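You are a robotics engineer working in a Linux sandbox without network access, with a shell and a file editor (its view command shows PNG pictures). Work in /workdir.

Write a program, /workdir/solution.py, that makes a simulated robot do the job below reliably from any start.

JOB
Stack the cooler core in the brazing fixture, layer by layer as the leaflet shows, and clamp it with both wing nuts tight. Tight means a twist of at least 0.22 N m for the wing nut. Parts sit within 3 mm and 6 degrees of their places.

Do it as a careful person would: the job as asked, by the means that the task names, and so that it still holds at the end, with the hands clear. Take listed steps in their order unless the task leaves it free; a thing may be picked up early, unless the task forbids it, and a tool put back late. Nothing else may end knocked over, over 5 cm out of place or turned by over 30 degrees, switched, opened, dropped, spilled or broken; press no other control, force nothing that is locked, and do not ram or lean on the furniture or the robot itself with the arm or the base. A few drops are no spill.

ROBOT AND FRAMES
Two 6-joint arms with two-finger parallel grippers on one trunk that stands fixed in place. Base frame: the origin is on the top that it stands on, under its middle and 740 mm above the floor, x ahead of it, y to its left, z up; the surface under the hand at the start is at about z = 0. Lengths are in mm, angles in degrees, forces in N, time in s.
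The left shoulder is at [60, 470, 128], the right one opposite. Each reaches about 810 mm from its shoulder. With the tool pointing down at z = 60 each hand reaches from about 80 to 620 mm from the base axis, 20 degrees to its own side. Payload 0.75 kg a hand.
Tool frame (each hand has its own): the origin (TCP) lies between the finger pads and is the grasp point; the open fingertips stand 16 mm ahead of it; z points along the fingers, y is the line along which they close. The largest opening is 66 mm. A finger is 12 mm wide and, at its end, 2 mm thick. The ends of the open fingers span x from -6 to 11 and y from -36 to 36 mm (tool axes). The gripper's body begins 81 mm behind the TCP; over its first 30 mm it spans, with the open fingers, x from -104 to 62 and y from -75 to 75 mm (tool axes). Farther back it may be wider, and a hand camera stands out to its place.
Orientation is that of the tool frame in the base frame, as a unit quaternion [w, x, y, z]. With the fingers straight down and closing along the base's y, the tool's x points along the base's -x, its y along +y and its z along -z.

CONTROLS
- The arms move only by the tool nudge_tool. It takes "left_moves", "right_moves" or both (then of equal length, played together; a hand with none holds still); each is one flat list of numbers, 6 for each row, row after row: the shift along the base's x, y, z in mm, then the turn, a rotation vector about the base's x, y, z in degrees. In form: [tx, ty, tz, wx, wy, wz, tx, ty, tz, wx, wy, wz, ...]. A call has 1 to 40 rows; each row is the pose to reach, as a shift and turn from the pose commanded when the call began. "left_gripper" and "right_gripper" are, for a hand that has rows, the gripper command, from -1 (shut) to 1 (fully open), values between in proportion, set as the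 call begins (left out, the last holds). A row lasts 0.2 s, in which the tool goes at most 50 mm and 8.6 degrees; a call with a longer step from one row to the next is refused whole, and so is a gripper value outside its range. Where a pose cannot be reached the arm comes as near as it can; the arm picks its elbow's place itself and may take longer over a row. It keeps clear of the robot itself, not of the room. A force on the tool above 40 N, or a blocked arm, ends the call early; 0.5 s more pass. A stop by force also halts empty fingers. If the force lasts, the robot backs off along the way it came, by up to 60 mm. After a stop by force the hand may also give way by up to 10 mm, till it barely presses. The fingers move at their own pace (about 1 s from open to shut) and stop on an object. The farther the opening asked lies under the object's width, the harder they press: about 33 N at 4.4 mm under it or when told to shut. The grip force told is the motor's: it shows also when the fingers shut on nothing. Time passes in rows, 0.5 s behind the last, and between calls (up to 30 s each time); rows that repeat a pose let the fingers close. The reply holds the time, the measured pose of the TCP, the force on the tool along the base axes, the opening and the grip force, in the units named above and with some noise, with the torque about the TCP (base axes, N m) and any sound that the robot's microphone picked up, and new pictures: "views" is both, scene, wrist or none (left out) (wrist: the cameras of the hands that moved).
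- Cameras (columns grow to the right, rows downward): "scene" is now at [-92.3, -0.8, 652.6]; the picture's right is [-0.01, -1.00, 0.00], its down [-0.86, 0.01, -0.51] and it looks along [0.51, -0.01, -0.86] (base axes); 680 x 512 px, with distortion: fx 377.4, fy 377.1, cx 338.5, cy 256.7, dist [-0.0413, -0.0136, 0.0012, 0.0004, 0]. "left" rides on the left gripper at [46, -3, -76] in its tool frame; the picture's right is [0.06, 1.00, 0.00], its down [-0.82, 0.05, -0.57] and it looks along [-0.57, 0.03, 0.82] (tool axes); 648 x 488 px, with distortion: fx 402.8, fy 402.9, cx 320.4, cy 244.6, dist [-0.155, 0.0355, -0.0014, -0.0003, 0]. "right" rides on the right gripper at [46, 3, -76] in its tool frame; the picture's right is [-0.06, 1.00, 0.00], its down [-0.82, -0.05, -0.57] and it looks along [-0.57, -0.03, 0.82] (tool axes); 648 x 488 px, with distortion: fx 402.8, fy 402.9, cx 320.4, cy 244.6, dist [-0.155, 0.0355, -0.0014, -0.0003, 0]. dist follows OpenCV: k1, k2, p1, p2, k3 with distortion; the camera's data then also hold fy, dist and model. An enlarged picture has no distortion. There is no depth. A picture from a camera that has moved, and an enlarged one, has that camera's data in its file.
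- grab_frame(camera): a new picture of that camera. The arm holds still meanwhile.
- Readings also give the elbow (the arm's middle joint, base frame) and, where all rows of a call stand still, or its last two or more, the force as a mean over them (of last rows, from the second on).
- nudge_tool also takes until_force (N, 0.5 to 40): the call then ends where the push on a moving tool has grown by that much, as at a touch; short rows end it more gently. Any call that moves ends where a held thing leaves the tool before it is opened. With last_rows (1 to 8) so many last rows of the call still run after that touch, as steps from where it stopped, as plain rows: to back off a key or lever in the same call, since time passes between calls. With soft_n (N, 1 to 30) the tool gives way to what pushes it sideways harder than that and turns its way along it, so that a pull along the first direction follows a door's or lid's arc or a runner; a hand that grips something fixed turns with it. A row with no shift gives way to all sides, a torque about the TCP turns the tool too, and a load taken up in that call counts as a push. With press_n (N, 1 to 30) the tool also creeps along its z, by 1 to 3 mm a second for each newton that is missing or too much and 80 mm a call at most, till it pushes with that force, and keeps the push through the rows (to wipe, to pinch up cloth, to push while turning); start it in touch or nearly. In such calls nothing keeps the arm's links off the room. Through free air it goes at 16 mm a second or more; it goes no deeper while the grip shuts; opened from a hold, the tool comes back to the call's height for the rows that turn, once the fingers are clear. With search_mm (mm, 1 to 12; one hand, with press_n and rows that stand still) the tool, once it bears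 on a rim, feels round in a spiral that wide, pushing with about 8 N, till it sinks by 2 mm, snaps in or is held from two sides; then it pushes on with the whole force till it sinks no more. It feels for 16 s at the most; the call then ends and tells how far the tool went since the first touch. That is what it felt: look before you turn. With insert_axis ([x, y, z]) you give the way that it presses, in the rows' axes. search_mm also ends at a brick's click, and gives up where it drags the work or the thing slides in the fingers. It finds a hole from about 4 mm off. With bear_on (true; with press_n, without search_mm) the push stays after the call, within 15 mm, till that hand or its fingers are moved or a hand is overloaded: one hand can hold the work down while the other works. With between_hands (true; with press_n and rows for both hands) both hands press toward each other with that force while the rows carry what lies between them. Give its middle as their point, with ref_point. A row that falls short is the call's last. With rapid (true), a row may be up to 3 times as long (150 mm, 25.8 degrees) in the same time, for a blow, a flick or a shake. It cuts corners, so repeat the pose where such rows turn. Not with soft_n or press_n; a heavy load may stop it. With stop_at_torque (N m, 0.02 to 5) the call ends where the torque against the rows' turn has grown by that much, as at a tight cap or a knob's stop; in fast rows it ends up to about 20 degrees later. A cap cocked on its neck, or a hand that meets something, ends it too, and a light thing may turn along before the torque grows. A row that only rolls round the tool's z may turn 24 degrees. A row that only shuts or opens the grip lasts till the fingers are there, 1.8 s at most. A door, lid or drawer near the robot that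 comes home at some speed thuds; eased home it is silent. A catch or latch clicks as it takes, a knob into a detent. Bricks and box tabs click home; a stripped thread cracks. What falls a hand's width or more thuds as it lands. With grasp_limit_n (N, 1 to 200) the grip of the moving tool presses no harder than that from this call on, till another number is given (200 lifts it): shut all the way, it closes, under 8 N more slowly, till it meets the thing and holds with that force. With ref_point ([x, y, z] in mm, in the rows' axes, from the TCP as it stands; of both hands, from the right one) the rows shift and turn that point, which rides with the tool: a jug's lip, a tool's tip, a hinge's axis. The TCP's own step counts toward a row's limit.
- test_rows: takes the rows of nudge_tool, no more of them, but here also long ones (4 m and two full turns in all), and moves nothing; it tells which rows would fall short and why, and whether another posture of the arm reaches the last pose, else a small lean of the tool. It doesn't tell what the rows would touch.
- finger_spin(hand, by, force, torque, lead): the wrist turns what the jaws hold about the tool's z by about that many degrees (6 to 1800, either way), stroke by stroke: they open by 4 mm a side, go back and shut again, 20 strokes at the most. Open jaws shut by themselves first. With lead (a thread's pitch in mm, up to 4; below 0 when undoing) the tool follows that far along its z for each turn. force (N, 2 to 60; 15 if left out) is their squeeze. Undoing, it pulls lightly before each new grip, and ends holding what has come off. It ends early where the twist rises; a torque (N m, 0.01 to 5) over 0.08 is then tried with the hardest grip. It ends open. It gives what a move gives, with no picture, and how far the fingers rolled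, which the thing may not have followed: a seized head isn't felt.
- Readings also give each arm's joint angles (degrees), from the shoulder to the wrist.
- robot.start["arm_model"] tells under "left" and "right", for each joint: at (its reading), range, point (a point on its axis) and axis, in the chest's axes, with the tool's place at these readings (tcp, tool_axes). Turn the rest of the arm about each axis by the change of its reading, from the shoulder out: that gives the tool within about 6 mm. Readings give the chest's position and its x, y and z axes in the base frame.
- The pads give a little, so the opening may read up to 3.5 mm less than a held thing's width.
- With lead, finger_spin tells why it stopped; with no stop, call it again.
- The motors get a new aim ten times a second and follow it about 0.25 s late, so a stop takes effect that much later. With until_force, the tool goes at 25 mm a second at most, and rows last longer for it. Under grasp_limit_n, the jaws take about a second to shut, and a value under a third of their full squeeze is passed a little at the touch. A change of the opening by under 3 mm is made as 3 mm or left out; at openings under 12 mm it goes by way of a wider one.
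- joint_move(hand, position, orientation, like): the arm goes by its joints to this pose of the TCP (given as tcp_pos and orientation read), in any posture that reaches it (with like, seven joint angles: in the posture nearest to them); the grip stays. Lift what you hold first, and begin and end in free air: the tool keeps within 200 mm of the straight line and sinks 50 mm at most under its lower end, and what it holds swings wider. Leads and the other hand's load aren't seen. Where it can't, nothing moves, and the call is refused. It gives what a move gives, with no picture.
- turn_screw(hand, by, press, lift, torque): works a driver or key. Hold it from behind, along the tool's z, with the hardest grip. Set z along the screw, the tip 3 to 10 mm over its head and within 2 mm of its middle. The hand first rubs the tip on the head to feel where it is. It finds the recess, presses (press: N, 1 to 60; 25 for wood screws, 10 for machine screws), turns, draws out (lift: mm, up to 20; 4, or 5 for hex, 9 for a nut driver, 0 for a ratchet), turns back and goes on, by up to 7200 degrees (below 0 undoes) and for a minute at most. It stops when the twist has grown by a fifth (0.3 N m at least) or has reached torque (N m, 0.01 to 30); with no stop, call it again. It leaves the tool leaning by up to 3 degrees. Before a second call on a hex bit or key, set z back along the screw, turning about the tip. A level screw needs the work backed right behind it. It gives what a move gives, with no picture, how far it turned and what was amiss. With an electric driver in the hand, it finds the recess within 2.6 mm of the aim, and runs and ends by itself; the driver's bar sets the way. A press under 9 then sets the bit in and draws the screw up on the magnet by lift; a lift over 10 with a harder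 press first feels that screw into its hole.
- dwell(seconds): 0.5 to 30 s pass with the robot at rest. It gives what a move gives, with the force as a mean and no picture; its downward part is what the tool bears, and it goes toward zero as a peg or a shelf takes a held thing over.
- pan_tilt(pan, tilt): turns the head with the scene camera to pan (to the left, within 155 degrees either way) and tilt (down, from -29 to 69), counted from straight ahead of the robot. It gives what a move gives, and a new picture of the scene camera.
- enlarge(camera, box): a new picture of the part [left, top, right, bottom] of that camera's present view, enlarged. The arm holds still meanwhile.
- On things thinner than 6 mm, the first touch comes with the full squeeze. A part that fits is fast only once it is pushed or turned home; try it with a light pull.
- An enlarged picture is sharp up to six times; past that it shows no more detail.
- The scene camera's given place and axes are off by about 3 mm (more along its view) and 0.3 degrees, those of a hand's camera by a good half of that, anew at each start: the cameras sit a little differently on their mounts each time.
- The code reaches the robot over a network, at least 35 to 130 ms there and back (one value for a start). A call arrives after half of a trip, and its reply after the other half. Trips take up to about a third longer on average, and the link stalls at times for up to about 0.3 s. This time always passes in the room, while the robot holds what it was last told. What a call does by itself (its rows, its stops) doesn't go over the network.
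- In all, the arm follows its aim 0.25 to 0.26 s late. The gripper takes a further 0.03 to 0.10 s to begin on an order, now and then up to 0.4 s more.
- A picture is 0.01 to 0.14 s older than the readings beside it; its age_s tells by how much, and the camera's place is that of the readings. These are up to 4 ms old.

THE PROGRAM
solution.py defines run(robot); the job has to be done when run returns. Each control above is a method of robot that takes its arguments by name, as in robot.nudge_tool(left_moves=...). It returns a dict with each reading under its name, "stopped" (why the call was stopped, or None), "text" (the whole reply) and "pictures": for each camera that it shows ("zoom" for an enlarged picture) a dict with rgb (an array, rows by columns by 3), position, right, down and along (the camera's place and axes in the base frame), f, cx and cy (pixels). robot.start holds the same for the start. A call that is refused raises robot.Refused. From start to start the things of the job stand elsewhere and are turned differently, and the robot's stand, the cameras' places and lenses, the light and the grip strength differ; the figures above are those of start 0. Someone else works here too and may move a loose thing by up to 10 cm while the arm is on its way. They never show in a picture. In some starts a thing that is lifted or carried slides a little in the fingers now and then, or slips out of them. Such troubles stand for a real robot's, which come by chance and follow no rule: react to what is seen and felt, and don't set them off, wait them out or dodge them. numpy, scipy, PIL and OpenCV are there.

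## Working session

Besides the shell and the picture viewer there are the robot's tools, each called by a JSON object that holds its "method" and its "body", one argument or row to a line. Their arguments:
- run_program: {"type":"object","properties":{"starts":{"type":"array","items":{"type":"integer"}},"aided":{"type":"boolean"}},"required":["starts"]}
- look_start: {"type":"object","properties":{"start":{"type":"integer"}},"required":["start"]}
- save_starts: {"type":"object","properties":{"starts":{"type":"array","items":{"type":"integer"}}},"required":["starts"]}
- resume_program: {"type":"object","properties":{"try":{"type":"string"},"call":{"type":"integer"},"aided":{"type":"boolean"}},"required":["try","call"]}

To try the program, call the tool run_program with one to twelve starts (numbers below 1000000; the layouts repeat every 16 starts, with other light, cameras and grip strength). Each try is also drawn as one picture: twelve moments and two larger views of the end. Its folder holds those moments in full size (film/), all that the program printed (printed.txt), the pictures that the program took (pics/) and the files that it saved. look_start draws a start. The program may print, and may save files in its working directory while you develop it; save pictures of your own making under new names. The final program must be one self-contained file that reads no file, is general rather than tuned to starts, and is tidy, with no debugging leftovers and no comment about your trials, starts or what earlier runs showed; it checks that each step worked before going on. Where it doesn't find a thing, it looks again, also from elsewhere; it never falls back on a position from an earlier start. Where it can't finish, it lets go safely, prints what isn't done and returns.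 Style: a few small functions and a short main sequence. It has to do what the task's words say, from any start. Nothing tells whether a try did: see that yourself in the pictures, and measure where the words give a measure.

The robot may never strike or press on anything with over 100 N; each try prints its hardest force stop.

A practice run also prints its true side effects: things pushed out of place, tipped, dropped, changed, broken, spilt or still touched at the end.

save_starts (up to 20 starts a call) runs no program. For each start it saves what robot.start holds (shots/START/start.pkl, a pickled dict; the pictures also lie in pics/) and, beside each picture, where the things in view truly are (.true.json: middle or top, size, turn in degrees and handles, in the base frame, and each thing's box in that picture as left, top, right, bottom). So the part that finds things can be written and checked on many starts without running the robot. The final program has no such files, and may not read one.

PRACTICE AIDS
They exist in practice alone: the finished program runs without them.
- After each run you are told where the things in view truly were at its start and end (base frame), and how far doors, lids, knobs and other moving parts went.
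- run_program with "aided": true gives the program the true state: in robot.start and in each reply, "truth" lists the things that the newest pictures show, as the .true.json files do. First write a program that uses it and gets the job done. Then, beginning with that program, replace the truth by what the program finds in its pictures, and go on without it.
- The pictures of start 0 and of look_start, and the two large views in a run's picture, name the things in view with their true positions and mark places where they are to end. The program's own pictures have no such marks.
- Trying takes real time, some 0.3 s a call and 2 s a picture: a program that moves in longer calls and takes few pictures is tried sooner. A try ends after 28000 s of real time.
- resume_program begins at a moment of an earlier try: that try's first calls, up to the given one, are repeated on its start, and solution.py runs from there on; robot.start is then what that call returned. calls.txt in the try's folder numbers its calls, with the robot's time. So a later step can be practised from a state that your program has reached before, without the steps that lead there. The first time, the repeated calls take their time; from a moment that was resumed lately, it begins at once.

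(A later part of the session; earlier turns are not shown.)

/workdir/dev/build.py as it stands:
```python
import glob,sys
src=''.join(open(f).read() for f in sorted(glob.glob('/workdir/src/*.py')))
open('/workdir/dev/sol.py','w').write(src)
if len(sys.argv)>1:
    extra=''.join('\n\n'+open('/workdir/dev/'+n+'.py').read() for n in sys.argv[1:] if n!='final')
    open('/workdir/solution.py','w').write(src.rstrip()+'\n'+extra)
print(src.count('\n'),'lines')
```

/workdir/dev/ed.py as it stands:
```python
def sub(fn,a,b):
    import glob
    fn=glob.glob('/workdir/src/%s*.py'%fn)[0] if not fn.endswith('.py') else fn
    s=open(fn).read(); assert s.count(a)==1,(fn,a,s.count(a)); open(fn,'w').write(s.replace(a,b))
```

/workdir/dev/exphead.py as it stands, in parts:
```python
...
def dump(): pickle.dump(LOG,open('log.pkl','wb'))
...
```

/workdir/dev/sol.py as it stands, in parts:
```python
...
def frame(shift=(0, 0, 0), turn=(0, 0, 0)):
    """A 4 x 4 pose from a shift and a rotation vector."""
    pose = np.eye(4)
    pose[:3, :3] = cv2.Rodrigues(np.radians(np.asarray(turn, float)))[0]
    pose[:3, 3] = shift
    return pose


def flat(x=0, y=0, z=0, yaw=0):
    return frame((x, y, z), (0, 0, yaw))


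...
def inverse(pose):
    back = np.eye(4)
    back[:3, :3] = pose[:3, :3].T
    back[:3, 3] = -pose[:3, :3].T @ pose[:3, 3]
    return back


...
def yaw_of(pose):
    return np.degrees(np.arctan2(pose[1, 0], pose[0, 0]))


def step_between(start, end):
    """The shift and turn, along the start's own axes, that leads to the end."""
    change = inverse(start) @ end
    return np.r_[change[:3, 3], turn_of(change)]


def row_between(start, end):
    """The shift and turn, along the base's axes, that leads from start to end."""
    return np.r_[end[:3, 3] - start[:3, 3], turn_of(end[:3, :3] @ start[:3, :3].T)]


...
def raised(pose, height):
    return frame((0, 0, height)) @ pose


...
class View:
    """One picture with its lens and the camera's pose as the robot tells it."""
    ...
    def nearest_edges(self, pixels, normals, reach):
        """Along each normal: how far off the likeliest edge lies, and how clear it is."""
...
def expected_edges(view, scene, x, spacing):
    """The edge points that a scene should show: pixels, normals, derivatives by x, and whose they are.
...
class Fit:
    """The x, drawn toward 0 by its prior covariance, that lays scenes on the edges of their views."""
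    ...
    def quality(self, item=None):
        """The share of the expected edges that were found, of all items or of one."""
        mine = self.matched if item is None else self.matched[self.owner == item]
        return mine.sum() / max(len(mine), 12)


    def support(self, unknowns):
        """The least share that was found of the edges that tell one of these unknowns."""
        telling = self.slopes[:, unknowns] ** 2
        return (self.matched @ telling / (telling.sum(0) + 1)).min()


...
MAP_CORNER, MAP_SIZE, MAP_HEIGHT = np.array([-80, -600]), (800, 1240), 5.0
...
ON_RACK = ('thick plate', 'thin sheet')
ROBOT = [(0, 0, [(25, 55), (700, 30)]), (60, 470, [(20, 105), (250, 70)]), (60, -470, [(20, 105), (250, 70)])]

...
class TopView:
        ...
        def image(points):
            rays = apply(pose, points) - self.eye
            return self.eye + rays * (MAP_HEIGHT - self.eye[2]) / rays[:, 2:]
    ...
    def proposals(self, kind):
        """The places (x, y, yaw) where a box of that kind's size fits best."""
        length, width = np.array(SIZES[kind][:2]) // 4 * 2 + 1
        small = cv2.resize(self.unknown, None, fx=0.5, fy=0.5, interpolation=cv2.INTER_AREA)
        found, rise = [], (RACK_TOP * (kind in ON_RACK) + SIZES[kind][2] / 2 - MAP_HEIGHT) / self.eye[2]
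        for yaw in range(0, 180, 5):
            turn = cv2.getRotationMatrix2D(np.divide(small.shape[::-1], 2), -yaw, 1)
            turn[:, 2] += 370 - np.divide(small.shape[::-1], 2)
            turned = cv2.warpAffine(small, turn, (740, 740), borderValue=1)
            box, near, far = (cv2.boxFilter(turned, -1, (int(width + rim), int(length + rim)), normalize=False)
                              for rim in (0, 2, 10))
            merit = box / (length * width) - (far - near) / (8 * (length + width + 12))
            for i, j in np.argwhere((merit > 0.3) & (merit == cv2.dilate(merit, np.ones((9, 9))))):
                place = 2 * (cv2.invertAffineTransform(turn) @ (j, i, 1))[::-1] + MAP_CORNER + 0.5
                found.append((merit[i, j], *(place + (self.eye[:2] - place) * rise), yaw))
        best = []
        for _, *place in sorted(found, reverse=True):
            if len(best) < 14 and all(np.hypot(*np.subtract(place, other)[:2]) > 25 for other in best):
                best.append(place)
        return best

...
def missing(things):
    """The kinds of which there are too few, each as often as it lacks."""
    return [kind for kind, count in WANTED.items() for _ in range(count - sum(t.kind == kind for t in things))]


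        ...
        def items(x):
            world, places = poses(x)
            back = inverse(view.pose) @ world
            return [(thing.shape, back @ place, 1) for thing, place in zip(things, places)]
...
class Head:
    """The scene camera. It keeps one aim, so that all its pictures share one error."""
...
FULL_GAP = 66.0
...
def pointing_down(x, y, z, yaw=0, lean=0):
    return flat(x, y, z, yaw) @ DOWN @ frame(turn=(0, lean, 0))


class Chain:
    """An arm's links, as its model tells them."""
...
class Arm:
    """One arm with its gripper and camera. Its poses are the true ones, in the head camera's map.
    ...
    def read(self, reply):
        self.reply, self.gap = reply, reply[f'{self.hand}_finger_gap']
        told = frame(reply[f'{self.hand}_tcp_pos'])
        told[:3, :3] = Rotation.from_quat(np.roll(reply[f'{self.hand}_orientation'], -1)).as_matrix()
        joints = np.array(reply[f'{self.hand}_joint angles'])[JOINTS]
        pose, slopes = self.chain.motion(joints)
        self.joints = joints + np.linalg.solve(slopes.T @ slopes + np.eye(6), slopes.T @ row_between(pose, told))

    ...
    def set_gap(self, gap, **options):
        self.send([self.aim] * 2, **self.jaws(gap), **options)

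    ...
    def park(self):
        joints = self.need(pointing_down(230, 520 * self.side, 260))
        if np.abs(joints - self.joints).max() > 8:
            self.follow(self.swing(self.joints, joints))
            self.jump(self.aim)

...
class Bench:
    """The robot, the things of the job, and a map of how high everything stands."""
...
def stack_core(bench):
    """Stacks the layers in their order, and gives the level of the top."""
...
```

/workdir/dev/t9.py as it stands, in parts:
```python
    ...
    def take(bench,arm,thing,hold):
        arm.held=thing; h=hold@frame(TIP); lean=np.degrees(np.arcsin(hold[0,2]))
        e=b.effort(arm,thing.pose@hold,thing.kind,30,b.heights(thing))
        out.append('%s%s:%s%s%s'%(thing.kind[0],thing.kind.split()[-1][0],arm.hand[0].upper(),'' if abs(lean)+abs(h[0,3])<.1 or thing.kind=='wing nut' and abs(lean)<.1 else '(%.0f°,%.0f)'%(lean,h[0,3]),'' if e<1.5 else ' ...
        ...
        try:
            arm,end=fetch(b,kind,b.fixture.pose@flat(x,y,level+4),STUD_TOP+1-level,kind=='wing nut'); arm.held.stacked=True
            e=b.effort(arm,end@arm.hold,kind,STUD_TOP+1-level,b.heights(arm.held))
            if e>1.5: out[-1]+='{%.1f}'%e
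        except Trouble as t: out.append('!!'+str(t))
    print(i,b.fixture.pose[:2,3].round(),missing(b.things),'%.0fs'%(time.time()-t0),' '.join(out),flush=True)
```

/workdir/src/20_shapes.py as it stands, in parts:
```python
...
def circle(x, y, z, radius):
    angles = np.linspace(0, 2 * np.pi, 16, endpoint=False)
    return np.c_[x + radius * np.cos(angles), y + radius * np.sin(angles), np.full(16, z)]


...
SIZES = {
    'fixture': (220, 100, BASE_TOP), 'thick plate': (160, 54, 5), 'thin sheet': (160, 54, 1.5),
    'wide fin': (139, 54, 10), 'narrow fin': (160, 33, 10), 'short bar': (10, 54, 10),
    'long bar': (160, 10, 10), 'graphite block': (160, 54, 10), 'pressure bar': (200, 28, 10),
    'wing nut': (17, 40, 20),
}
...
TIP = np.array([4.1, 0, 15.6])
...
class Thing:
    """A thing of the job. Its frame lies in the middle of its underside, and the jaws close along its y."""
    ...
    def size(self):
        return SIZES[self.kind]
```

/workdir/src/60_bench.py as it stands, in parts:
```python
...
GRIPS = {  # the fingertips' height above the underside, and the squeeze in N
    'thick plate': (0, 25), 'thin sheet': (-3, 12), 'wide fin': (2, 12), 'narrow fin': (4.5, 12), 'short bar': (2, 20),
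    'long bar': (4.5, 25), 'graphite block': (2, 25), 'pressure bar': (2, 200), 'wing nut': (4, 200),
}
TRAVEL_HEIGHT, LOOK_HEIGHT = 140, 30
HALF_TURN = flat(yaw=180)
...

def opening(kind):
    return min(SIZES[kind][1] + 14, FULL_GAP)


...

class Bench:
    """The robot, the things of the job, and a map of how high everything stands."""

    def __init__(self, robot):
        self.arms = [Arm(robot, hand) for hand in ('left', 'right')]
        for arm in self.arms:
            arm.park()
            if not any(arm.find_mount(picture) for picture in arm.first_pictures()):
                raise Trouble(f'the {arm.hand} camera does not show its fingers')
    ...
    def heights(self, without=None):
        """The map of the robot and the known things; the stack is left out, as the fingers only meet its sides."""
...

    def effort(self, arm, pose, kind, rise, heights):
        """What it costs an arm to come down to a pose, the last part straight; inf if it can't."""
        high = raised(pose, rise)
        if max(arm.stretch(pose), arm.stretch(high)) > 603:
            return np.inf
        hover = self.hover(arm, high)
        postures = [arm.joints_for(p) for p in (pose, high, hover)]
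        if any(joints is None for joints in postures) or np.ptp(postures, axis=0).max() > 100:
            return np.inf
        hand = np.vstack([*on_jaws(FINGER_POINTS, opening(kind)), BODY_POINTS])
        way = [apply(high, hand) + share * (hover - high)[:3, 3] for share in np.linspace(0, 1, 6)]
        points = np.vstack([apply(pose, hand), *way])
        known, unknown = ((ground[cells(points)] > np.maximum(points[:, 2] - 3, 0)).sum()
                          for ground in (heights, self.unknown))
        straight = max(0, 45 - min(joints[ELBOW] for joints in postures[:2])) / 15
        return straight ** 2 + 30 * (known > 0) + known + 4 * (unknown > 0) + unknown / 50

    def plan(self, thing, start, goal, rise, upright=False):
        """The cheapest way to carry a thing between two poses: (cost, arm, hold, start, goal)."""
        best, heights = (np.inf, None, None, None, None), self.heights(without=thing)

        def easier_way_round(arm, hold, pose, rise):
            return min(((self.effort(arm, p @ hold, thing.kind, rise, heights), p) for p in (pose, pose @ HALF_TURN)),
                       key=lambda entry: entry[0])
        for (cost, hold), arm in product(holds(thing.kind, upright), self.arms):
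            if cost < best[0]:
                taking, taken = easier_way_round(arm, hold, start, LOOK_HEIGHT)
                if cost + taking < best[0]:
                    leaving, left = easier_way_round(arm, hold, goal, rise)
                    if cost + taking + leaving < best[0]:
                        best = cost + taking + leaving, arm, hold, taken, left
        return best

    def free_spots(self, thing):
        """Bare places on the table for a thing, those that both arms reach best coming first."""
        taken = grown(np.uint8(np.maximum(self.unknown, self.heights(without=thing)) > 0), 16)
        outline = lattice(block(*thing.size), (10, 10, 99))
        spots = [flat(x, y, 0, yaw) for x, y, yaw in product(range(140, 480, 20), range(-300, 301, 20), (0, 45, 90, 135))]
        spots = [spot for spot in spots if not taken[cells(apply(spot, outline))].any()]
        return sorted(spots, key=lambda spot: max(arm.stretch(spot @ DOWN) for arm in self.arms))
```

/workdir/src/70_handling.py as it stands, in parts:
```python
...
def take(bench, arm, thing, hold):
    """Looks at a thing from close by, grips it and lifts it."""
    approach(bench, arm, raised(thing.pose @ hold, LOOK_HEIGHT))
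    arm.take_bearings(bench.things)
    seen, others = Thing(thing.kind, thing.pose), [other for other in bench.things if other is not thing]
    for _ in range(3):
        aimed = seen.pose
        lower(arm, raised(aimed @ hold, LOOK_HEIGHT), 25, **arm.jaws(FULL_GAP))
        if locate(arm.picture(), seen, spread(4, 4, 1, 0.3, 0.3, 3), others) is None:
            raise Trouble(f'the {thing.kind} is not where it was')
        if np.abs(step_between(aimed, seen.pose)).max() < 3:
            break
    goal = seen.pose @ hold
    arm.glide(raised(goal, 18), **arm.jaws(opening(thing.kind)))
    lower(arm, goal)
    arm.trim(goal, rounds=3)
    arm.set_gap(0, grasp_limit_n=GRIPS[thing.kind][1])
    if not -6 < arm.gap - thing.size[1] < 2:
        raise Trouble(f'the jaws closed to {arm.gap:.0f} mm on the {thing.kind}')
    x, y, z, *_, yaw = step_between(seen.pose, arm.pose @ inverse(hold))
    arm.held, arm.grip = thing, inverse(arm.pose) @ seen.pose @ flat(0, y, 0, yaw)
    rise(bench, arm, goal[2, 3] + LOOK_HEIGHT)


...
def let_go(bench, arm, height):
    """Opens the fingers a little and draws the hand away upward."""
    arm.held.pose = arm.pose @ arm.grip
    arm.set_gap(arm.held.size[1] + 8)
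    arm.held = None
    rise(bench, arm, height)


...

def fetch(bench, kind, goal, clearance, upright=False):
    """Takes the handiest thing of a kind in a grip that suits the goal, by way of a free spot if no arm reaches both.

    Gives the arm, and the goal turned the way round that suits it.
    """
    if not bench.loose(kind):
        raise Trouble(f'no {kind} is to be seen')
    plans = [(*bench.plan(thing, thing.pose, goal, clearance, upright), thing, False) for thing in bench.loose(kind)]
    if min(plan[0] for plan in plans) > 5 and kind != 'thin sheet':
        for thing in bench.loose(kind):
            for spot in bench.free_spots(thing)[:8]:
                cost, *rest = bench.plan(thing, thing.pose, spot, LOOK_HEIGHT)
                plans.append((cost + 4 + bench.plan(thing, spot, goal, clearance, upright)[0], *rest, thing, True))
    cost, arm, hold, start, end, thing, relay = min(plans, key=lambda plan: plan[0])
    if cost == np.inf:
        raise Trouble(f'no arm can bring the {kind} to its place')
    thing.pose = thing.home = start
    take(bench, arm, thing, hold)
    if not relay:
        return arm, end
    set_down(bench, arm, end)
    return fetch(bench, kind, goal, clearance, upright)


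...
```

View /workdir/v.png

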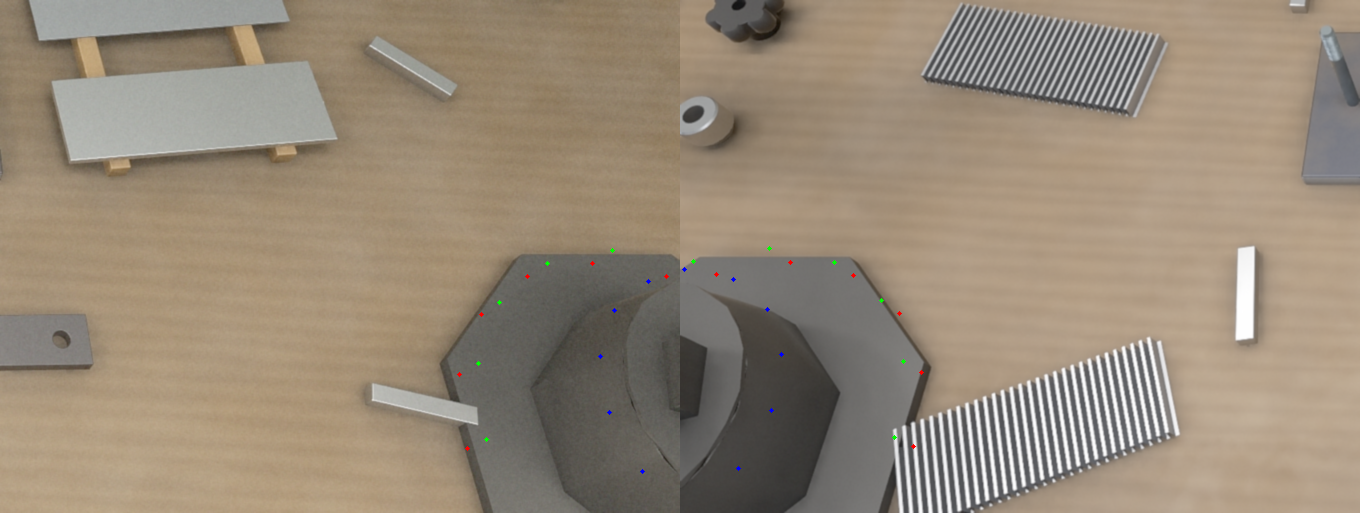

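```bash
cd /workdir/dev; python3 - <<'E'
from ed import sub
sub('40',"ROBOT = [(0, 0, [(25, 55), (700, 30)]), (60, 470, [(20, 105), (250, 70)]), (60, -470, [(20, 105), (250, 70)])]",
 "ROBOT = [(0, 0, [(25, 50), (700, 30)]), *[(60, y, [(10, 108), (75, 70), (250, 58)]) for y in (-470, 470)]]")
sub('40',"            if len(best) < 14 and all(","            inside = np.abs(place[:2] - MAP_CORNER - np.divide(MAP_SIZE, 2)) < np.divide(MAP_SIZE, 2) - 30\n            if len(best) < 14 and inside.all() and all(")
s=open('/workdir/src/60_bench.py').read()
a=s.index('def opening(kind)'); b=s.index('class Bench')
s=s[:a]+'''class Hold:
    """A way to grip a thing: the tool's pose in its frame, the width between the jaws, and what it costs."""

    def __init__(self, kind, offset, lean, roll=0, crosswise=False):
        self.width = SIZES[kind][not crosswise]
        self.opening = min(self.width + 14, FULL_GAP)
        roll *= np.degrees(np.arcsin(7.5 / self.opening))
        height = (4.3 if roll else GRIPS[kind][0]) + 5.15 * abs(np.sin(np.radians(lean)))
        self.pose = (flat(yaw=90 * crosswise) @ frame((offset, 0, height), (roll, 0, 0))
                     @ pointing_down(0, 0, 0, 0, lean) @ frame(-TIP))
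        self.cost = (lean / 10) ** 2 + (offset / (7 if kind == 'pressure bar' else 12)) ** 2 + 6 * bool(roll) + crosswise


def holds(kind, rough):
    """The holds that suit the fixture, or also rougher ones that only serve to bring a thing nearer; cheapest first."""
    offsets = {'wing nut': [-TIP[0]], 'short bar': [0]}.get(kind, [0, -10, 10, -20, 20])
    leans = range(-40, 41, 5) if rough else [0] if kind == 'wing nut' else range(-25, 26, 5)
    found = [Hold(kind, *choice) for choice in product(offsets, leans, (0, -1, 1) if rough else [0])]
    if rough and kind == 'short bar':
        found += [Hold(kind, offset, lean, crosswise=True) for offset, lean in product((0, -15, 15), leans)]
    return sorted(found, key=lambda hold: hold.cost)


'''+s[b:]
open('/workdir/src/60_bench.py','w').write(s)
sub('60','''    def effort(self, arm, pose, kind, rise, heights):
        """What it costs an arm to come down to a pose, the last part straight; inf if it can't."""
        high = raised(pose, rise)
''','''    def effort(self, arm, hold, place, rise, heights):
        """What it costs an arm to come down on a place, the last part straight; inf if it can't."""
        pose = place @ hold.pose
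        high = raised(pose, rise)
''')
sub('60',"opening(kind)), BODY","hold.opening), BODY")
sub('60',"def plan(self, thing, start, goal, rise, upright=False):","def plan(self, thing, start, goal, rise, rough=False):")
sub('60','''            return min(((self.effort(arm, p @ hold, thing.kind, rise, heights), p) for p in (pose, pose @ HALF_TURN)),
                       key=lambda entry: entry[0])
        for (cost, hold), arm in product(holds(thing.kind, upright), self.arms):
            if cost < best[0]:
                taking, taken = easier_way_round(arm, hold, start, LOOK_HEIGHT)
                if cost + taking < best[0]:
                    leaving, left = easier_way_round(arm, hold, goal, rise)
                    if cost + taking + leaving < best[0]:
                        best = cost + taking + leaving, arm, hold, taken, left
''','''            return min(((self.effort(arm, hold, place, rise, heights), place) for place in (pose, pose @ HALF_TURN)),
                       key=lambda entry: entry[0])
        for hold, arm in product(holds(thing.kind, rough), self.arms):
            if hold.cost < best[0]:
                taking, taken = easier_way_round(arm, hold, start, LOOK_HEIGHT)
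                if hold.cost + taking < best[0]:
                    leaving, left = easier_way_round(arm, hold, goal, rise)
                    if hold.cost + taking + leaving < best[0]:
                        best = hold.cost + taking + leaving, arm, hold, taken, left
''')
s=open('/workdir/src/70_handling.py').read()
s=s.replace('thing.pose @ hold,','thing.pose @ hold.pose,').replace('aimed @ hold,','aimed @ hold.pose,').replace('seen.pose @ hold\n','seen.pose @ hold.pose\n').replace('opening(thing.kind)','hold.opening').replace('arm.gap - thing.size[1] <','arm.gap - hold.width <')
open('/workdir/src/70_handling.py','w').write(s)
sub('70','''    x, y, z, *_, yaw = step_between(seen.pose, arm.pose @ inverse(hold))
    arm.held, arm.grip = thing, inverse(arm.pose) @ seen.pose @ flat(0, y, 0, yaw)
''','''    arm.held, arm.grip = thing, inverse(arm.pose) @ seen.pose
    arm.grip[1, 3] = inverse(hold.pose)[1, 3]
''')
sub('70',"arm.set_gap(arm.held.size[1] + 8)","arm.set_gap(arm.gap + 11)")
sub('70',"def fetch(bench, kind, goal, clearance, upright=False):","def fetch(bench, kind, goal, clearance):")
sub('70',"goal, clearance, upright), thing, False)","goal, clearance), thing, False)")
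sub('70','''            for spot in bench.free_spots(thing)[:8]:
                cost, *rest = bench.plan(thing, thing.pose, spot, LOOK_HEIGHT)
                plans.append((cost + 4 + bench.plan(thing, spot, goal, clearance, upright)[0], *rest, thing, True))
''','''            for spot in bench.free_spots(thing)[:40:5]:
                cost, *rest = bench.plan(thing, thing.pose, spot, LOOK_HEIGHT, rough=True)
                plans.append((cost + 4 + bench.plan(thing, spot, goal, clearance)[0], *rest, thing, True))
''')
sub('70',"return fetch(bench, kind, goal, clearance, upright)","return fetch(bench, kind, goal, clearance)")
sub('/workdir/dev/t9.py',"""h=hold@frame(TIP); lean=np.degrees(np.arcsin(hold[0,2]))
        e=b.effort(arm,thing.pose@hold,thing.kind,30,b.heights(thing))""","""h=hold.pose@frame(TIP); lean=np.degrees(np.arccos(-h[2,2]))
        e=b.effort(arm,hold,thing.pose,30,b.heights(thing)); out.append('X' if hold.width!=thing.size[1] else 'ROLL' if abs(h[2,1])>.01 else '')""")
sub('/workdir/dev/t9.py',"STUD_TOP+1-level,kind=='wing nut')","STUD_TOP+1-level)")
sub('/workdir/dev/t9.py',"b.effort(arm,end@arm.hold,kind,","b.effort(arm,arm.hold,end,")
sub('/workdir/dev/t9.py',"' '.join(out)","' '.join(o for o in out if len(o)>4 and '(5°,0)' not in o or o in ('X','ROLL') or '[' in o or '{' in o)")
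E
python3 build.py; rm cache*.pkl
(OMP_NUM_THREADS=1 timeout 550 python3 t9.py 0 1 2 3 4 5 6 7 > o0.txt 2>&1 & OMP_NUM_THREADS=1 timeout 550 python3 t9.py 8 9 10 11 12 13 14 15 > o1.txt 2>&1; wait); cat o0.txt o1.txt | grep -v -e Runtime -e '^  ret'
```

```text
1229 lines
0 [259.  70.] [] 7s sb:L(10°,0) X sb:R(25°,0)[6.0@569,-139] ->140,0 pb:L(10°,0) wn:R(5°,-4) ->140,0
1 [212.  19.] [] 3s pb:L(5°,0)[4.4@511,89] wn:R(15°,-4) ->300,0
2 [261. -30.] [] 17s lb:L(20°,10) X ->160,0 sb:L(25°,0) wn:R[5.0@350,-496]
3 [261.  69.] [] 12s ->140,0 gb:L(5°,0)[8.5@558,159] ->140,0
4 [259.  69.] [] 3s sb:L(10°,0) pb:L(10°,0) ->140,0
5 [255. -34.] ['wing nut'] 6s X ->140,0 tp:R(5°,0)[4.7@556,-287] !!no wing nut is to be seen
6 [260.  77.] [] 20s wf:L(15°,-10)[5.0@203,429] sb:L(20°,0)[1.8@525,42] ROLL pb:L(11°,0)[9.4@607,208] ->140,0 wn:R(15°,-4) ->160,0
7 [251.  70.] [] 3s ->140,0
8 [260.  20.] [] 4s lb:L(5°,10) pb:R(20°,0)[1.6@549,-18] ->140,0
9 [259.  72.] [] 6s ->140,0 ROLL pb:L(14°,0)[4.8@541,63] ->140,0 ->140,0
10 [263.  69.] [] 5s ROLL pb:L(11°,0)[5.7@577,116] ->140,0 ->140,0
11 [206.  22.] [] 8s lb:L(5°,0)[6.3@533,134] ->300,0
12 [257.  70.] [] 6s sb:L(15°,0) ROLL pb:L(36°,0)[5.9@582,-16] ->380,-20 ->140,0
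13 [261.  70.] [] 4s lb:R(10°,-10) wf:L(0°,10) ->140,0 ->140,0
14 [258.  69.] [] 3s lb:L(20°,10) wn:R(10°,-4) ->160,0
15 [257.  71.] [] 10s ->140,0 lb:L(15°,10) sb:R(15°,0) ->160,0 ROLL pb:L(18°,0)[5.7@583,100] ->140,0 ->140,0
```

```bash
cd /workdir/dev; cat > dbg.py <<'E'
import pickle as _pk, time as _tm, traceback as _tb, sys as _sys
np.set_printoptions(precision=1,suppress=True,linewidth=200)
_LOG=[]; _N=[0]; _B=[None]; _OUT=[]
def _p(*a):
    _OUT.append(' '.join(map(str,a)))
    with open('trace.txt','a') as f: f.write(_OUT[-1]+'\n')
def _strip(r):
    r=dict(r)
    if 'pictures' in r: r['pictures']={c:{k:(cv2.imencode('.jpg',v,[1,97,cv2.IMWRITE_JPEG_SAMPLING_FACTOR,cv2.IMWRITE_JPEG_SAMPLING_FACTOR_444])[1] if k=='rgb' else v) for k,v in p.items()} for c,p in r['pictures'].items()}
    return r
class _Rec:
    def __init__(s,robot): s.r=robot; s.start=robot.start; s.Refused=robot.Refused; _LOG.append(('start',{},_strip(robot.start),{}))
    def __getattr__(s,n):
        def f(**k):
            try: r=getattr(s.r,n)(**k)
            except s.Refused as e: _LOG.append((n,k,{'refused':str(e)},{})); _p('REFUSED',n,e); raise
            _LOG.append((n,k,_strip(r),{}))
            extra=[l for l in r.get('text','').split('\n') if l and not l.startswith(('time','left_','right_','chest','head pan','pictures','Pictures')) and n not in('enlarge','grab_frame','pan_tilt')]
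            if r.get('stopped') or extra: _p('  @%d'%(len(_LOG)-1),n,'stopped:',r.get('stopped'),'|'.join(extra)[:300])
            return r
        return f
def _draw(view,scene,x,spacing=6):
    im=view.image.copy(); im=np.clip(255*(im/255)**.7,0,255); im[view.open==0]*=(1,.8,.8); im=im.astype(np.uint8)
    p,n,_,o=expected_edges(view,scene,x,spacing)
    if len(p):
        e,c=view.nearest_edges(p,n,2)
        for u,ee,cc in zip(p,e,c): cv2.circle(im,tuple(np.round(u*16).astype(int)),11,(0,255,0) if abs(ee)<1.2 and cc>.4 else (255,0,0),-1,cv2.LINE_AA,4)
    return im
_fit0=Fit.__init__
def _fit(self,shots,prior,*a,**k):
    _fit0(self,shots,prior,*a,**k)
    f=_sys._getframe(1); who=f.f_code.co_name
    if who in('sharpen','level'): return
    if who=='locate': who=f.f_back.f_code.co_name+('/head' if shots[0][0].size[0]>660 else '/hand')+' '+f.f_locals['thing'].kind
    _N[0]+=1
    _p('  fit %d @%d %s q %.2f/%d s %.2f x'%(_N[0],len(_LOG)-1,who,self.quality(),len(self.owner),self.support([0,1])),self.x)
    cv2.imwrite('fit%03d.jpg'%_N[0],np.hstack([cv2.resize(_draw(v,s,self.x),(648,488)) for v,s in shots])[:,:,::-1],[1,85])
Fit.__init__=_fit
def _traced(owner,name,before=None,after=None):
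    fn=globals()[name] if owner is None else getattr(owner,name)
    def g(*a,**k):
        if before: before(*a,**k)
        r=fn(*a,**k)
        if after: after(r,*a,**k)
        return r
    if owner is None: globals()[name]=g
    else: setattr(owner,name,g)
def _at(): return '@%d t%.0f'%(len(_LOG)-1,[l[2]['time'] for l in _LOG if 'time' in l[2]][-1])
def _save(b,tag):
    D=dict(things=[dict(t.__dict__) for t in b.things],arms=[{k:(b.things.index(v) if k=='held' and v is not None else v) for k,v in a.__dict__.items() if k not in('robot','chain','reply')} for a in b.arms],
      rest={k:v for k,v in b.__dict__.items() if k not in('things','arms','head','fixture','unknown','room','robot')},unknown=b.unknown.astype(np.uint8),room=np.minimum(b.room,255).astype(np.uint8),corr=b.head.correction,whole={k:v for k,v in b.head.whole.__dict__.items() if k not in('image','open')},start=_LOG[0][2])
    import zlib; open('state_%s_%d.z'%(tag,len(_LOG)-1),'wb').write(zlib.compress(_pk.dumps(D),1))
def _restore(robot,D):
    from types import SimpleNamespace as NS
    b=Bench.__new__(Bench); b.__dict__.update(D['rest']); b.robot=robot; b.things=[]
    for d in D['things']: t=Thing(d['kind'],d['pose']); t.__dict__.update(d); b.things.append(t)
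    b.fixture=[t for t in b.things if t.kind=='fixture'][0]; b.unknown=D['unknown'].astype(np.float32); b.room=D['room'].astype(np.float32); b.arms=[]
    for d in D['arms']:
        a=Arm.__new__(Arm); a.__dict__.update(d); a.robot=robot; a.chain=Chain(D['start']['arm_model'][a.hand],D['start']['chest position']); a.held=None if a.held is None else b.things[a.held]; b.arms.append(a)
    b.head=Head.__new__(Head); b.head.robot=robot; b.head.correction=D['corr']; b.head.whole=View.__new__(View); b.head.whole.__dict__.update(D['whole']); _B[0]=b
    return b
def _tip(arm,goal): return row_between(goal@frame(TIP),arm.pose@frame(TIP))
_traced(Bench,'survey',lambda b,*a:_B.__setitem__(0,b),lambda r,b,*a:_p('survey',_at(),'missing',missing(b.things)))
_traced(None,'stack_part',lambda b,kind,*a,**k:(_p('==',kind,_at()),_save(b,kind.replace(' ',''))))
_traced(None,'take',lambda b,arm,t,h:_p(' take',arm.hand,t.kind,t.pose[:3,3],'yaw %.0f hold'%yaw_of(t.pose),(h.pose@frame(TIP))[:3,3],'lean %.0f'%np.degrees(np.arccos(-h.pose[2,2])),_at()),lambda r,b,arm,t,h:_p(' took gap',arm.gap,'force',arm.reply[arm.hand+'_grasp_force'],_at()))
_traced(None,'lower',None,lambda r,arm,goal,*a,**k:_p('  lower z%.0f'%(goal@frame(TIP))[2,3],_tip(arm,goal),'@%d'%(len(_LOG)-1)))
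_traced(Arm,'trim',None,lambda r,arm,goal,*a,**k:_p('  trim z%.0f'%(goal@frame(TIP))[2,3],_tip(arm,goal),'@%d'%(len(_LOG)-1)))
def _wrap(fn):
    def run(robot):
        t=_tm.time()
        try: fn(_Rec(robot))
        except Exception: _p(_tb.format_exc()); print(_tb.format_exc()[-600:])
        finally:
            _pk.dump(_LOG,open('log.pkl','wb')); print('calls',len(_LOG),'real %.0f s'%(_tm.time()-t))
            if _B[0] is not None: _save(_B[0],'end')
    return run
E
cat > x3.py <<'E'
def _exp(robot):
    bench=Bench(robot)
    try: stack_core(bench)
    finally:
        for arm in bench.arms:
            if arm.held is None: arm.park()
run=_wrap(_exp)
E
python3 build.py dbg x3
```

```text
1229 lines
```

{"method": "run_program", "body": {
  "starts": [0,7],
  "aided": true
}}

```text
start 0: the program ran to its end; ended at 249 s after 120 calls; force stops 0; side effects: bp short3 is still touched; picture: runs/011_start0/film.png
truly, at the start (base frame, mm): thick side plate middle [502.0, -165.0, 15.0], turned -90.0 degrees; short bar middle [570.0, -140.0, 5.0], turned 46.0 degrees; short bar middle [128.0, -176.0, 5.0], turned -37.0 degrees; wide fin middle [321.0, 310.0, 5.0], turned -93.0 degrees; thin parting sheet middle [417.0, -165.0, 13.0], turned -90.0 degrees; long bar middle [513.0, 241.0, 5.0], turned -87.0 degrees; long bar middle [474.0, 468.0, 5.0], turned 2.0 degrees; narrow fin middle [423.0, 344.0, 5.0], turned -109.0 degrees; thin parting sheet middle [332.0, -165.0, 13.0], turned -90.0 degrees; short bar middle [260.0, 240.0, 5.0], turned 16.0 degrees; short bar middle [414.0, 182.0, 5.0], turned -53.0 degrees; wide fin middle [119.0, 282.0, 5.0], turned -96.0 degrees; thick side plate middle [247.0, -165.0, 15.0], turned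 -90.0 degrees; graphite block middle [404.0, 48.0, 5.0], turned -90.0 degrees; pressure bar middle [499.0, 44.0, 5.0], turned -80.0 degrees; wing nut middle [387.0, -440.0, 10.0], turned 47.0 degrees
truly, at the end (base frame, mm): thick side plate middle [502.0, -165.0, 15.0], turned -90.0 degrees; short bar middle [261.0, -4.0, 105.0], turned 90.0 degrees; wide fin middle [321.0, 310.0, 5.0], turned -93.0 degrees; thin parting sheet middle [417.0, -165.0, 13.0], turned -90.0 degrees; long bar middle [513.0, 241.0, 5.0], turned -87.0 degrees; long bar middle [474.0, 468.0, 5.0], turned 2.0 degrees; narrow fin middle [423.0, 344.0, 5.0], turned -109.0 degrees; thin parting sheet middle [332.0, -165.0, 13.0], turned -90.0 degrees; short bar middle [260.0, 240.0, 5.0], turned 16.0 degrees; short bar middle [414.0, 182.0, 5.0], turned -53.0 degrees; wide fin middle [119.0, 282.0, 5.0], turned -96.0 degrees; thick side plate middle [260.0, 71.0, 15.0], turned 90.0 degrees; graphite block middle [404.0, 48.0, 5.0], turned -90.0 degrees; pressure bar middle [499.0, 44.0, 5.0], turned -80.0 degrees; wing nut middle [387.0, -440.0, 10.0], turned 47.0 degrees; brazing fixture middle [260.0, 70.0, 47.0], turned -90.0 degrees
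~~~^^^^^^^^^^^^^^^^^^^^^^^^^^^^^^^^^^^^^^^^^^^^^^^^^^^^^^^^^^^^^^^^
  File "solution.py", line 1274, in g
    r=fn(*a,**k)
  File "solution.py", line 1206, in stack_part
    line_up(bench, arm, raised(entry, STUD_TOP + 1 - level))
    ~~~~~~~^^^^^^^^^^^^^^^^^^^^^^^^^^^^^^^^^^^^^^^^^^^^^^^^^
  File "solution.py", line 1192, in line_up
    check_grip(arm, bench.close_up())
    ~~~~~~~~~~^^^^^^^^^^^^^^^^^^^^^^^
  File "solution.py", line 1116, in check_grip
    raise Trouble(f'the {thing.kind} does not show between the fingers')
<run_path>.Trouble: the short bar does not show between the fingers

calls 121 real 162 s

start 7: the program ran to its end; ended at 212 s after 100 calls; force stops 0; side effects: none; picture: runs/011_start7/film.png
truly, at the start (base frame, mm): thick side plate middle [436.0, -130.0, 15.0], turned -83.0 degrees; short bar middle [284.0, -291.0, 5.0], turned 142.0 degrees; short bar middle [323.0, -364.0, 5.0], turned -121.0 degrees; wide fin middle [322.0, 294.0, 5.0], turned -98.0 degrees; thin parting sheet middle [352.0, -139.0, 13.0], turned -83.0 degrees; long bar middle [529.0, 326.0, 5.0], turned 120.0 degrees; long bar middle [446.0, 318.0, 5.0], turned 92.0 degrees; narrow fin middle [400.0, 296.0, 5.0], turned -88.0 degrees; thin parting sheet middle [268.0, -149.0, 13.0], turned -83.0 degrees; short bar middle [429.0, -2.0, 5.0], turned 88.0 degrees; short bar middle [547.0, 211.0, 5.0], turned 2.0 degrees; wide fin middle [160.0, 264.0, 5.0], turned -3.0 degrees; thick side plate middle [183.0, -159.0, 15.0], turned -83.0 degrees; graphite block middle [377.0, 108.0, 5.0], turned -103.0 degrees; pressure bar middle [487.0, 91.0, 5.0], turned -89.0 degrees; wing nut middle [559.0, -355.0, 10.0], turned 47.0 degrees
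truly, at the end (base frame, mm): thick side plate middle [260.0, 70.0, 15.0], turned 90.0 degrees; short bar middle [284.0, -291.0, 5.0], turned 142.0 degrees; short bar middle [323.0, -364.0, 5.0], turned -121.0 degrees; wide fin middle [322.0, 294.0, 5.0], turned -98.0 degrees; thin parting sheet middle [352.0, -139.0, 13.0], turned -83.0 degrees; long bar middle [529.0, 326.0, 5.0], turned 120.0 degrees; long bar middle [446.0, 318.0, 5.0], turned 92.0 degrees; narrow fin middle [400.0, 296.0, 5.0], turned -88.0 degrees; thin parting sheet middle [268.0, -149.0, 13.0], turned -83.0 degrees; short bar middle [429.0, -2.0, 5.0], turned 88.0 degrees; short bar middle [547.0, 211.0, 5.0], turned 2.0 degrees; wide fin middle [160.0, 264.0, 5.0], turned -3.0 degrees; thick side plate middle [183.0, -159.0, 15.0], turned -83.0 degrees; graphite block middle [377.0, 108.0, 5.0], turned -103.0 degrees; pressure bar middle [487.0, 91.0, 5.0], turned -89.0 degrees; wing nut middle [559.0, -355.0, 10.0], turned 47.0 degrees
 in fetch
    take(bench, arm, thing, hold)
    ~~~~^^^^^^^^^^^^^^^^^^^^^^^^^
  File "solution.py", line 1274, in g
    r=fn(*a,**k)
  File "solution.py", line 1093, in take
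    lower(arm, raised(aimed @ hold.pose, LOOK_HEIGHT), 25, **arm.jaws(FULL_GAP))
    ~~~~~^^^^^^^^^^^^^^^^^^^^^^^^^^^^^^^^^^^^^^^^^^^^^^^^^^^^^^^^^^^^^^^^^^^^^^^
  File "solution.py", line 1274, in g
    r=fn(*a,**k)
  File "solution.py", line 1074, in lower
    raise Trouble(f'the {arm.hand} hand met something {arm.pose[2, 3] - goal[2, 3]:.0f} mm too early')
<run_path>.Trouble: the right hand met something 5 mm too early

calls 101 real 139 s
```

```bash
cd /workdir/runs; cat 011_start0/trace.txt | head -70; cat 011_start7/trace.txt | sed -n 15,50p
```

```text
  @1 nudge_tool stopped: None left joints allow a turn about the tool's z of: [150.0, -190.0]
  @2 nudge_tool stopped: None left joints allow a turn about the tool's z of: [150.0, -190.0]
  fit 1 @3 find_mount q 0.87/166 s 0.75 x [-0.9 -1.6 -0.6 -0.   0.   0. ]
  @4 nudge_tool stopped: None right joints allow a turn about the tool's z of: [180.0, -170.0]
  @5 nudge_tool stopped: None right joints allow a turn about the tool's z of: [190.0, -150.0]
  fit 2 @6 find_mount q 0.89/170 s 0.79 x [ 0.2 -0.7 -2.5 -0.   0.   0.1]
survey @17 t17 missing []
  fit 3 @18 check_fixture/head fixture q 0.86/667 s 0.81 x [-0.  -0.1 -0.   0.   0.  -0.1]
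  @19 nudge_tool stopped: None left joints allow a turn about the tool's z of: [130.0, -210.0]
  @20 nudge_tool stopped: None left joints allow a turn about the tool's z of: [130.0, -210.0]
  fit 4 @21 take_bearings q 0.96/704 s 0.95 x [-2.2 -2.3 -0.8 -3.1 -1.6 -2. ]
  @22 nudge_tool stopped: None left joints allow a turn about the tool's z of: [210.0, -130.0]
  @23 nudge_tool stopped: None left joints allow a turn about the tool's z of: [210.0, -130.0]
  fit 5 @24 take_bearings q 0.87/275 s 0.81 x [ 0.8 -0.4  1.3  0.1  0.1  0.1]
  @25 nudge_tool stopped: None left joints allow a turn about the tool's z of: [100.0, -240.0]
  @26 nudge_tool stopped: None left joints allow a turn about the tool's z of: [100.0, -240.0]
  fit 6 @27 take_bearings q 0.92/742 s 0.88 x [ 0.5 -0.3 -0.2 -0.  -0.  -0. ]
  @28 nudge_tool stopped: None left joints allow a turn about the tool's z of: [140.0, -200.0]
  fit 7 @29 take_bearings q 0.94/639 s 0.89 x [-0.6 -0.1  0.3 -0.  -0.   0.1]
  @30 nudge_tool stopped: None left joints allow a turn about the tool's z of: [60.0, -280.0]
  fit 8 @31 take_bearings q 0.91/527 s 0.88 x [ 0.  -0.4 -0.1  0.   0.   0.1]
  @32 nudge_tool stopped: None left joints allow a turn about the tool's z of: [150.0, -190.0]
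  @33 nudge_tool stopped: None left joints allow a turn about the tool's z of: [160.0, -180.0]
  fit 9 @34 take_bearings q 0.89/272 s 0.86 x [ 0.1 -0.2  0.3  0.  -0.  -0. ]
  @35 nudge_tool stopped: None left joints allow a turn about the tool's z of: [160.0, -190.0]
  @36 nudge_tool stopped: None left joints allow a turn about the tool's z of: [160.0, -180.0]
  @38 nudge_tool stopped: None right joints allow a turn about the tool's z of: [200.0, -150.0]
  @39 nudge_tool stopped: None right joints allow a turn about the tool's z of: [200.0, -150.0]
  fit 10 @40 take_bearings q 0.99/565 s 0.98 x [ 1.8  2.6  1.9  0.2 -1.9 -0.5]
  @41 nudge_tool stopped: None right joints allow a turn about the tool's z of: [130.0, -210.0]
  @42 nudge_tool stopped: None right joints allow a turn about the tool's z of: [130.0, -210.0]
  fit 11 @43 take_bearings q 0.95/334 s 0.95 x [-0.5 -0.2  0.4 -0.1 -0.1 -0. ]
  @44 nudge_tool stopped: None right joints allow a turn about the tool's z of: [240.0, -100.0]
  @45 nudge_tool stopped: None right joints allow a turn about the tool's z of: [240.0, -100.0]
  fit 12 @46 take_bearings q 0.98/744 s 0.98 x [ 1.7 -0.5  1.7 -0.   0.1  0.1]
  @47 nudge_tool stopped: None right joints allow a turn about the tool's z of: [280.0, -60.0]
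  fit 13 @48 take_bearings q 0.97/509 s 0.96 x [ 0.3  0.2  0.2 -0.   0.1  0. ]
  @49 nudge_tool stopped: None right joints allow a turn about the tool's z of: [190.0, -150.0]
  @50 nudge_tool stopped: None right joints allow a turn about the tool's z of: [180.0, -160.0]
  fit 14 @51 take_bearings q 0.88/374 s 0.86 x [ 0.2  0.1  0.2 -0.  -0.   0. ]
  @52 nudge_tool stopped: None right joints allow a turn about the tool's z of: [190.0, -150.0]
  @53 nudge_tool stopped: None right joints allow a turn about the tool's z of: [190.0, -150.0]
== thick plate @54 t118
 take right thick plate [ 247.7 -163.8   12. ] yaw 90 hold [0.  0.  0.4] lean 5 @54 t118
  @55 nudge_tool stopped: None right joints allow a turn about the tool's z of: [200.0, -140.0]
  @56 nudge_tool stopped: None right joints allow a turn about the tool's z of: [200.0, -140.0]
  fit 15 @57 take_bearings q 0.96/598 s 0.92 x [0.1 0.  0.1 0.  0.  0. ]
  @58 nudge_tool stopped: None right joints allow a turn about the tool's z of: [200.0, -140.0]
  lower z42 [-1.3 -0.6  0.9  0.   0.1  0.3] @58
  fit 16 @59 take/hand thick plate q 1.00/126 s 0.99 x [ 0.7  0.1 -1.2  0.  -0.   0.1]
  @60 nudge_tool stopped: None right joints allow a turn about the tool's z of: [200.0, -140.0]
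  @61 nudge_tool stopped: None right joints allow a turn about the tool's z of: [200.0, -140.0]
  lower z11 [-0.2  0.7 -1.  -0.   0.1  0.2] @61
  @62 nudge_tool stopped: None right joints allow a turn about the tool's z of: [200.0, -140.0]
  @63 nudge_tool stopped: None right joints allow a turn about the tool's z of: [200.0, -140.0]
  @64 nudge_tool stopped: None right joints allow a turn about the tool's z of: [200.0, -140.0]
  trim z11 [ 0.3  0.1 -0.7 -0.2  0.   0. ] @64
  @65 nudge_tool stopped: None right joints allow a turn about the tool's z of: [200.0, -140.0]
  @66 nudge_tool stopped: None right joints allow a turn about the tool's z of: [200.0, -140.0]
  @67 nudge_tool stopped: None right joints allow a turn about the tool's z of: [200.0, -140.0]
 took gap 53.5 force 22.0 @67 t143
  @68 nudge_tool stopped: None right joints allow a turn about the tool's z of: [110.0, -230.0]
  @69 nudge_tool stopped: None right joints allow a turn about the tool's z of: [10.0, -330.0]
  @70 nudge_tool stopped: None right joints allow a turn about the tool's z of: [10.0, -330.0]
  fit 17 @71 check_grip/hand thick plate q 0.99/144 s 0.99 x [-0.1 -0.   0.4  0.  -0.6  0.2]
  @72 nudge_tool stopped: None right joints allow a turn about the tool's z of: [10.0, -330.0]
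  @73 nudge_tool stopped: None right joints allow a turn about the tool's z of: [10.0, -330.0]
  @74 nudge_tool stopped: None right joints allow a turn about the tool's z of: [10.0, -330.0]
  @75 nudge_tool stopped: None right joints allow a turn about the tool's z of: [10.0, -330.0]
  @76 nudge_tool stopped: None right joints allow a turn about the tool's z of: [10.0, -330.0]
  @25 nudge_tool stopped: None left joints allow a turn about the tool's z of: [100.0, -240.0]
  @26 nudge_tool stopped: None left joints allow a turn about the tool's z of: [100.0, -240.0]
  fit 6 @27 take_bearings q 0.80/739 s 0.83 x [ 0.4  0.1  0.2 -0.1 -0.  -0. ]
  @28 nudge_tool stopped: None left joints allow a turn about the tool's z of: [140.0, -200.0]
  fit 7 @29 take_bearings q 0.74/684 s 0.61 x [-0.9 -0.2  0.1  0.   0.  -0. ]
  @30 nudge_tool stopped: None left joints allow a turn about the tool's z of: [60.0, -280.0]
  fit 8 @31 take_bearings q 0.89/587 s 0.91 x [ 0.3  0.2  0.4 -0.1 -0.  -0. ]
  @32 nudge_tool stopped: None left joints allow a turn about the tool's z of: [150.0, -190.0]
  @33 nudge_tool stopped: None left joints allow a turn about the tool's z of: [160.0, -180.0]
  fit 9 @34 take_bearings q 0.83/385 s 0.81 x [-0.   0.6 -0.  -0.   0.   0. ]
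  @35 nudge_tool stopped: None left joints allow a turn about the tool's z of: [150.0, -190.0]
  @36 nudge_tool stopped: None left joints allow a turn about the tool's z of: [150.0, -190.0]
  @38 nudge_tool stopped: None right joints allow a turn about the tool's z of: [190.0, -150.0]
  @39 nudge_tool stopped: None right joints allow a turn about the tool's z of: [200.0, -150.0]
  fit 10 @40 take_bearings q 0.93/617 s 0.85 x [ 2.4  3.   3.6  0.1 -1.3 -0.3]
  @41 nudge_tool stopped: None right joints allow a turn about the tool's z of: [130.0, -210.0]
  @42 nudge_tool stopped: None right joints allow a turn about the tool's z of: [130.0, -210.0]
  fit 11 @43 take_bearings q 0.86/258 s 0.80 x [-1.  -0.3 -0.1 -0.1 -0.  -0. ]
  @44 nudge_tool stopped: None right joints allow a turn about the tool's z of: [240.0, -100.0]
  @45 nudge_tool stopped: None right joints allow a turn about the tool's z of: [240.0, -100.0]
  fit 12 @46 take_bearings q 0.83/789 s 0.72 x [ 1.4 -0.1  1.6 -0.1  0.   0. ]
  @47 nudge_tool stopped: None right joints allow a turn about the tool's z of: [280.0, -60.0]
  fit 13 @48 take_bearings q 0.68/597 s 0.67 x [0.1 0.3 0.5 0.  0.  0.1]
  @49 nudge_tool stopped: None right joints allow a turn about the tool's z of: [190.0, -150.0]
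  @50 nudge_tool stopped: None right joints allow a turn about the tool's z of: [180.0, -160.0]
  fit 14 @51 take_bearings q 0.72/160 s 0.71 x [-0.3 -0.1  0.   0.  -0.   0. ]
  @52 nudge_tool stopped: None right joints allow a turn about the tool's z of: [190.0, -150.0]
  @53 nudge_tool stopped: None right joints allow a turn about the tool's z of: [190.0, -150.0]
== thick plate @54 t114
 take right thick plate [ 435.8 -128.2   12. ] yaw 96 hold [0.  0.  0.4] lean 5 @54 t114
  @55 nudge_tool stopped: None right joints allow a turn about the tool's z of: [220.0, -120.0]
  @56 nudge_tool stopped: None right joints allow a turn about the tool's z of: [220.0, -120.0]
  fit 15 @57 take_bearings q 0.91/626 s 0.89 x [-0.1  0.   0.1  0.1 -0.1  0. ]
  @58 nudge_tool stopped: None right joints allow a turn about the tool's z of: [220.0, -120.0]
  lower z42 [ 0.4 -0.3 -0.6 -0.1  0.  -0.1] @58
  fit 16 @59 take/hand thick plate q 1.00/131 s 0.99 x [ 0.6  0.  -0.8  0.  -0.   0.1]
```

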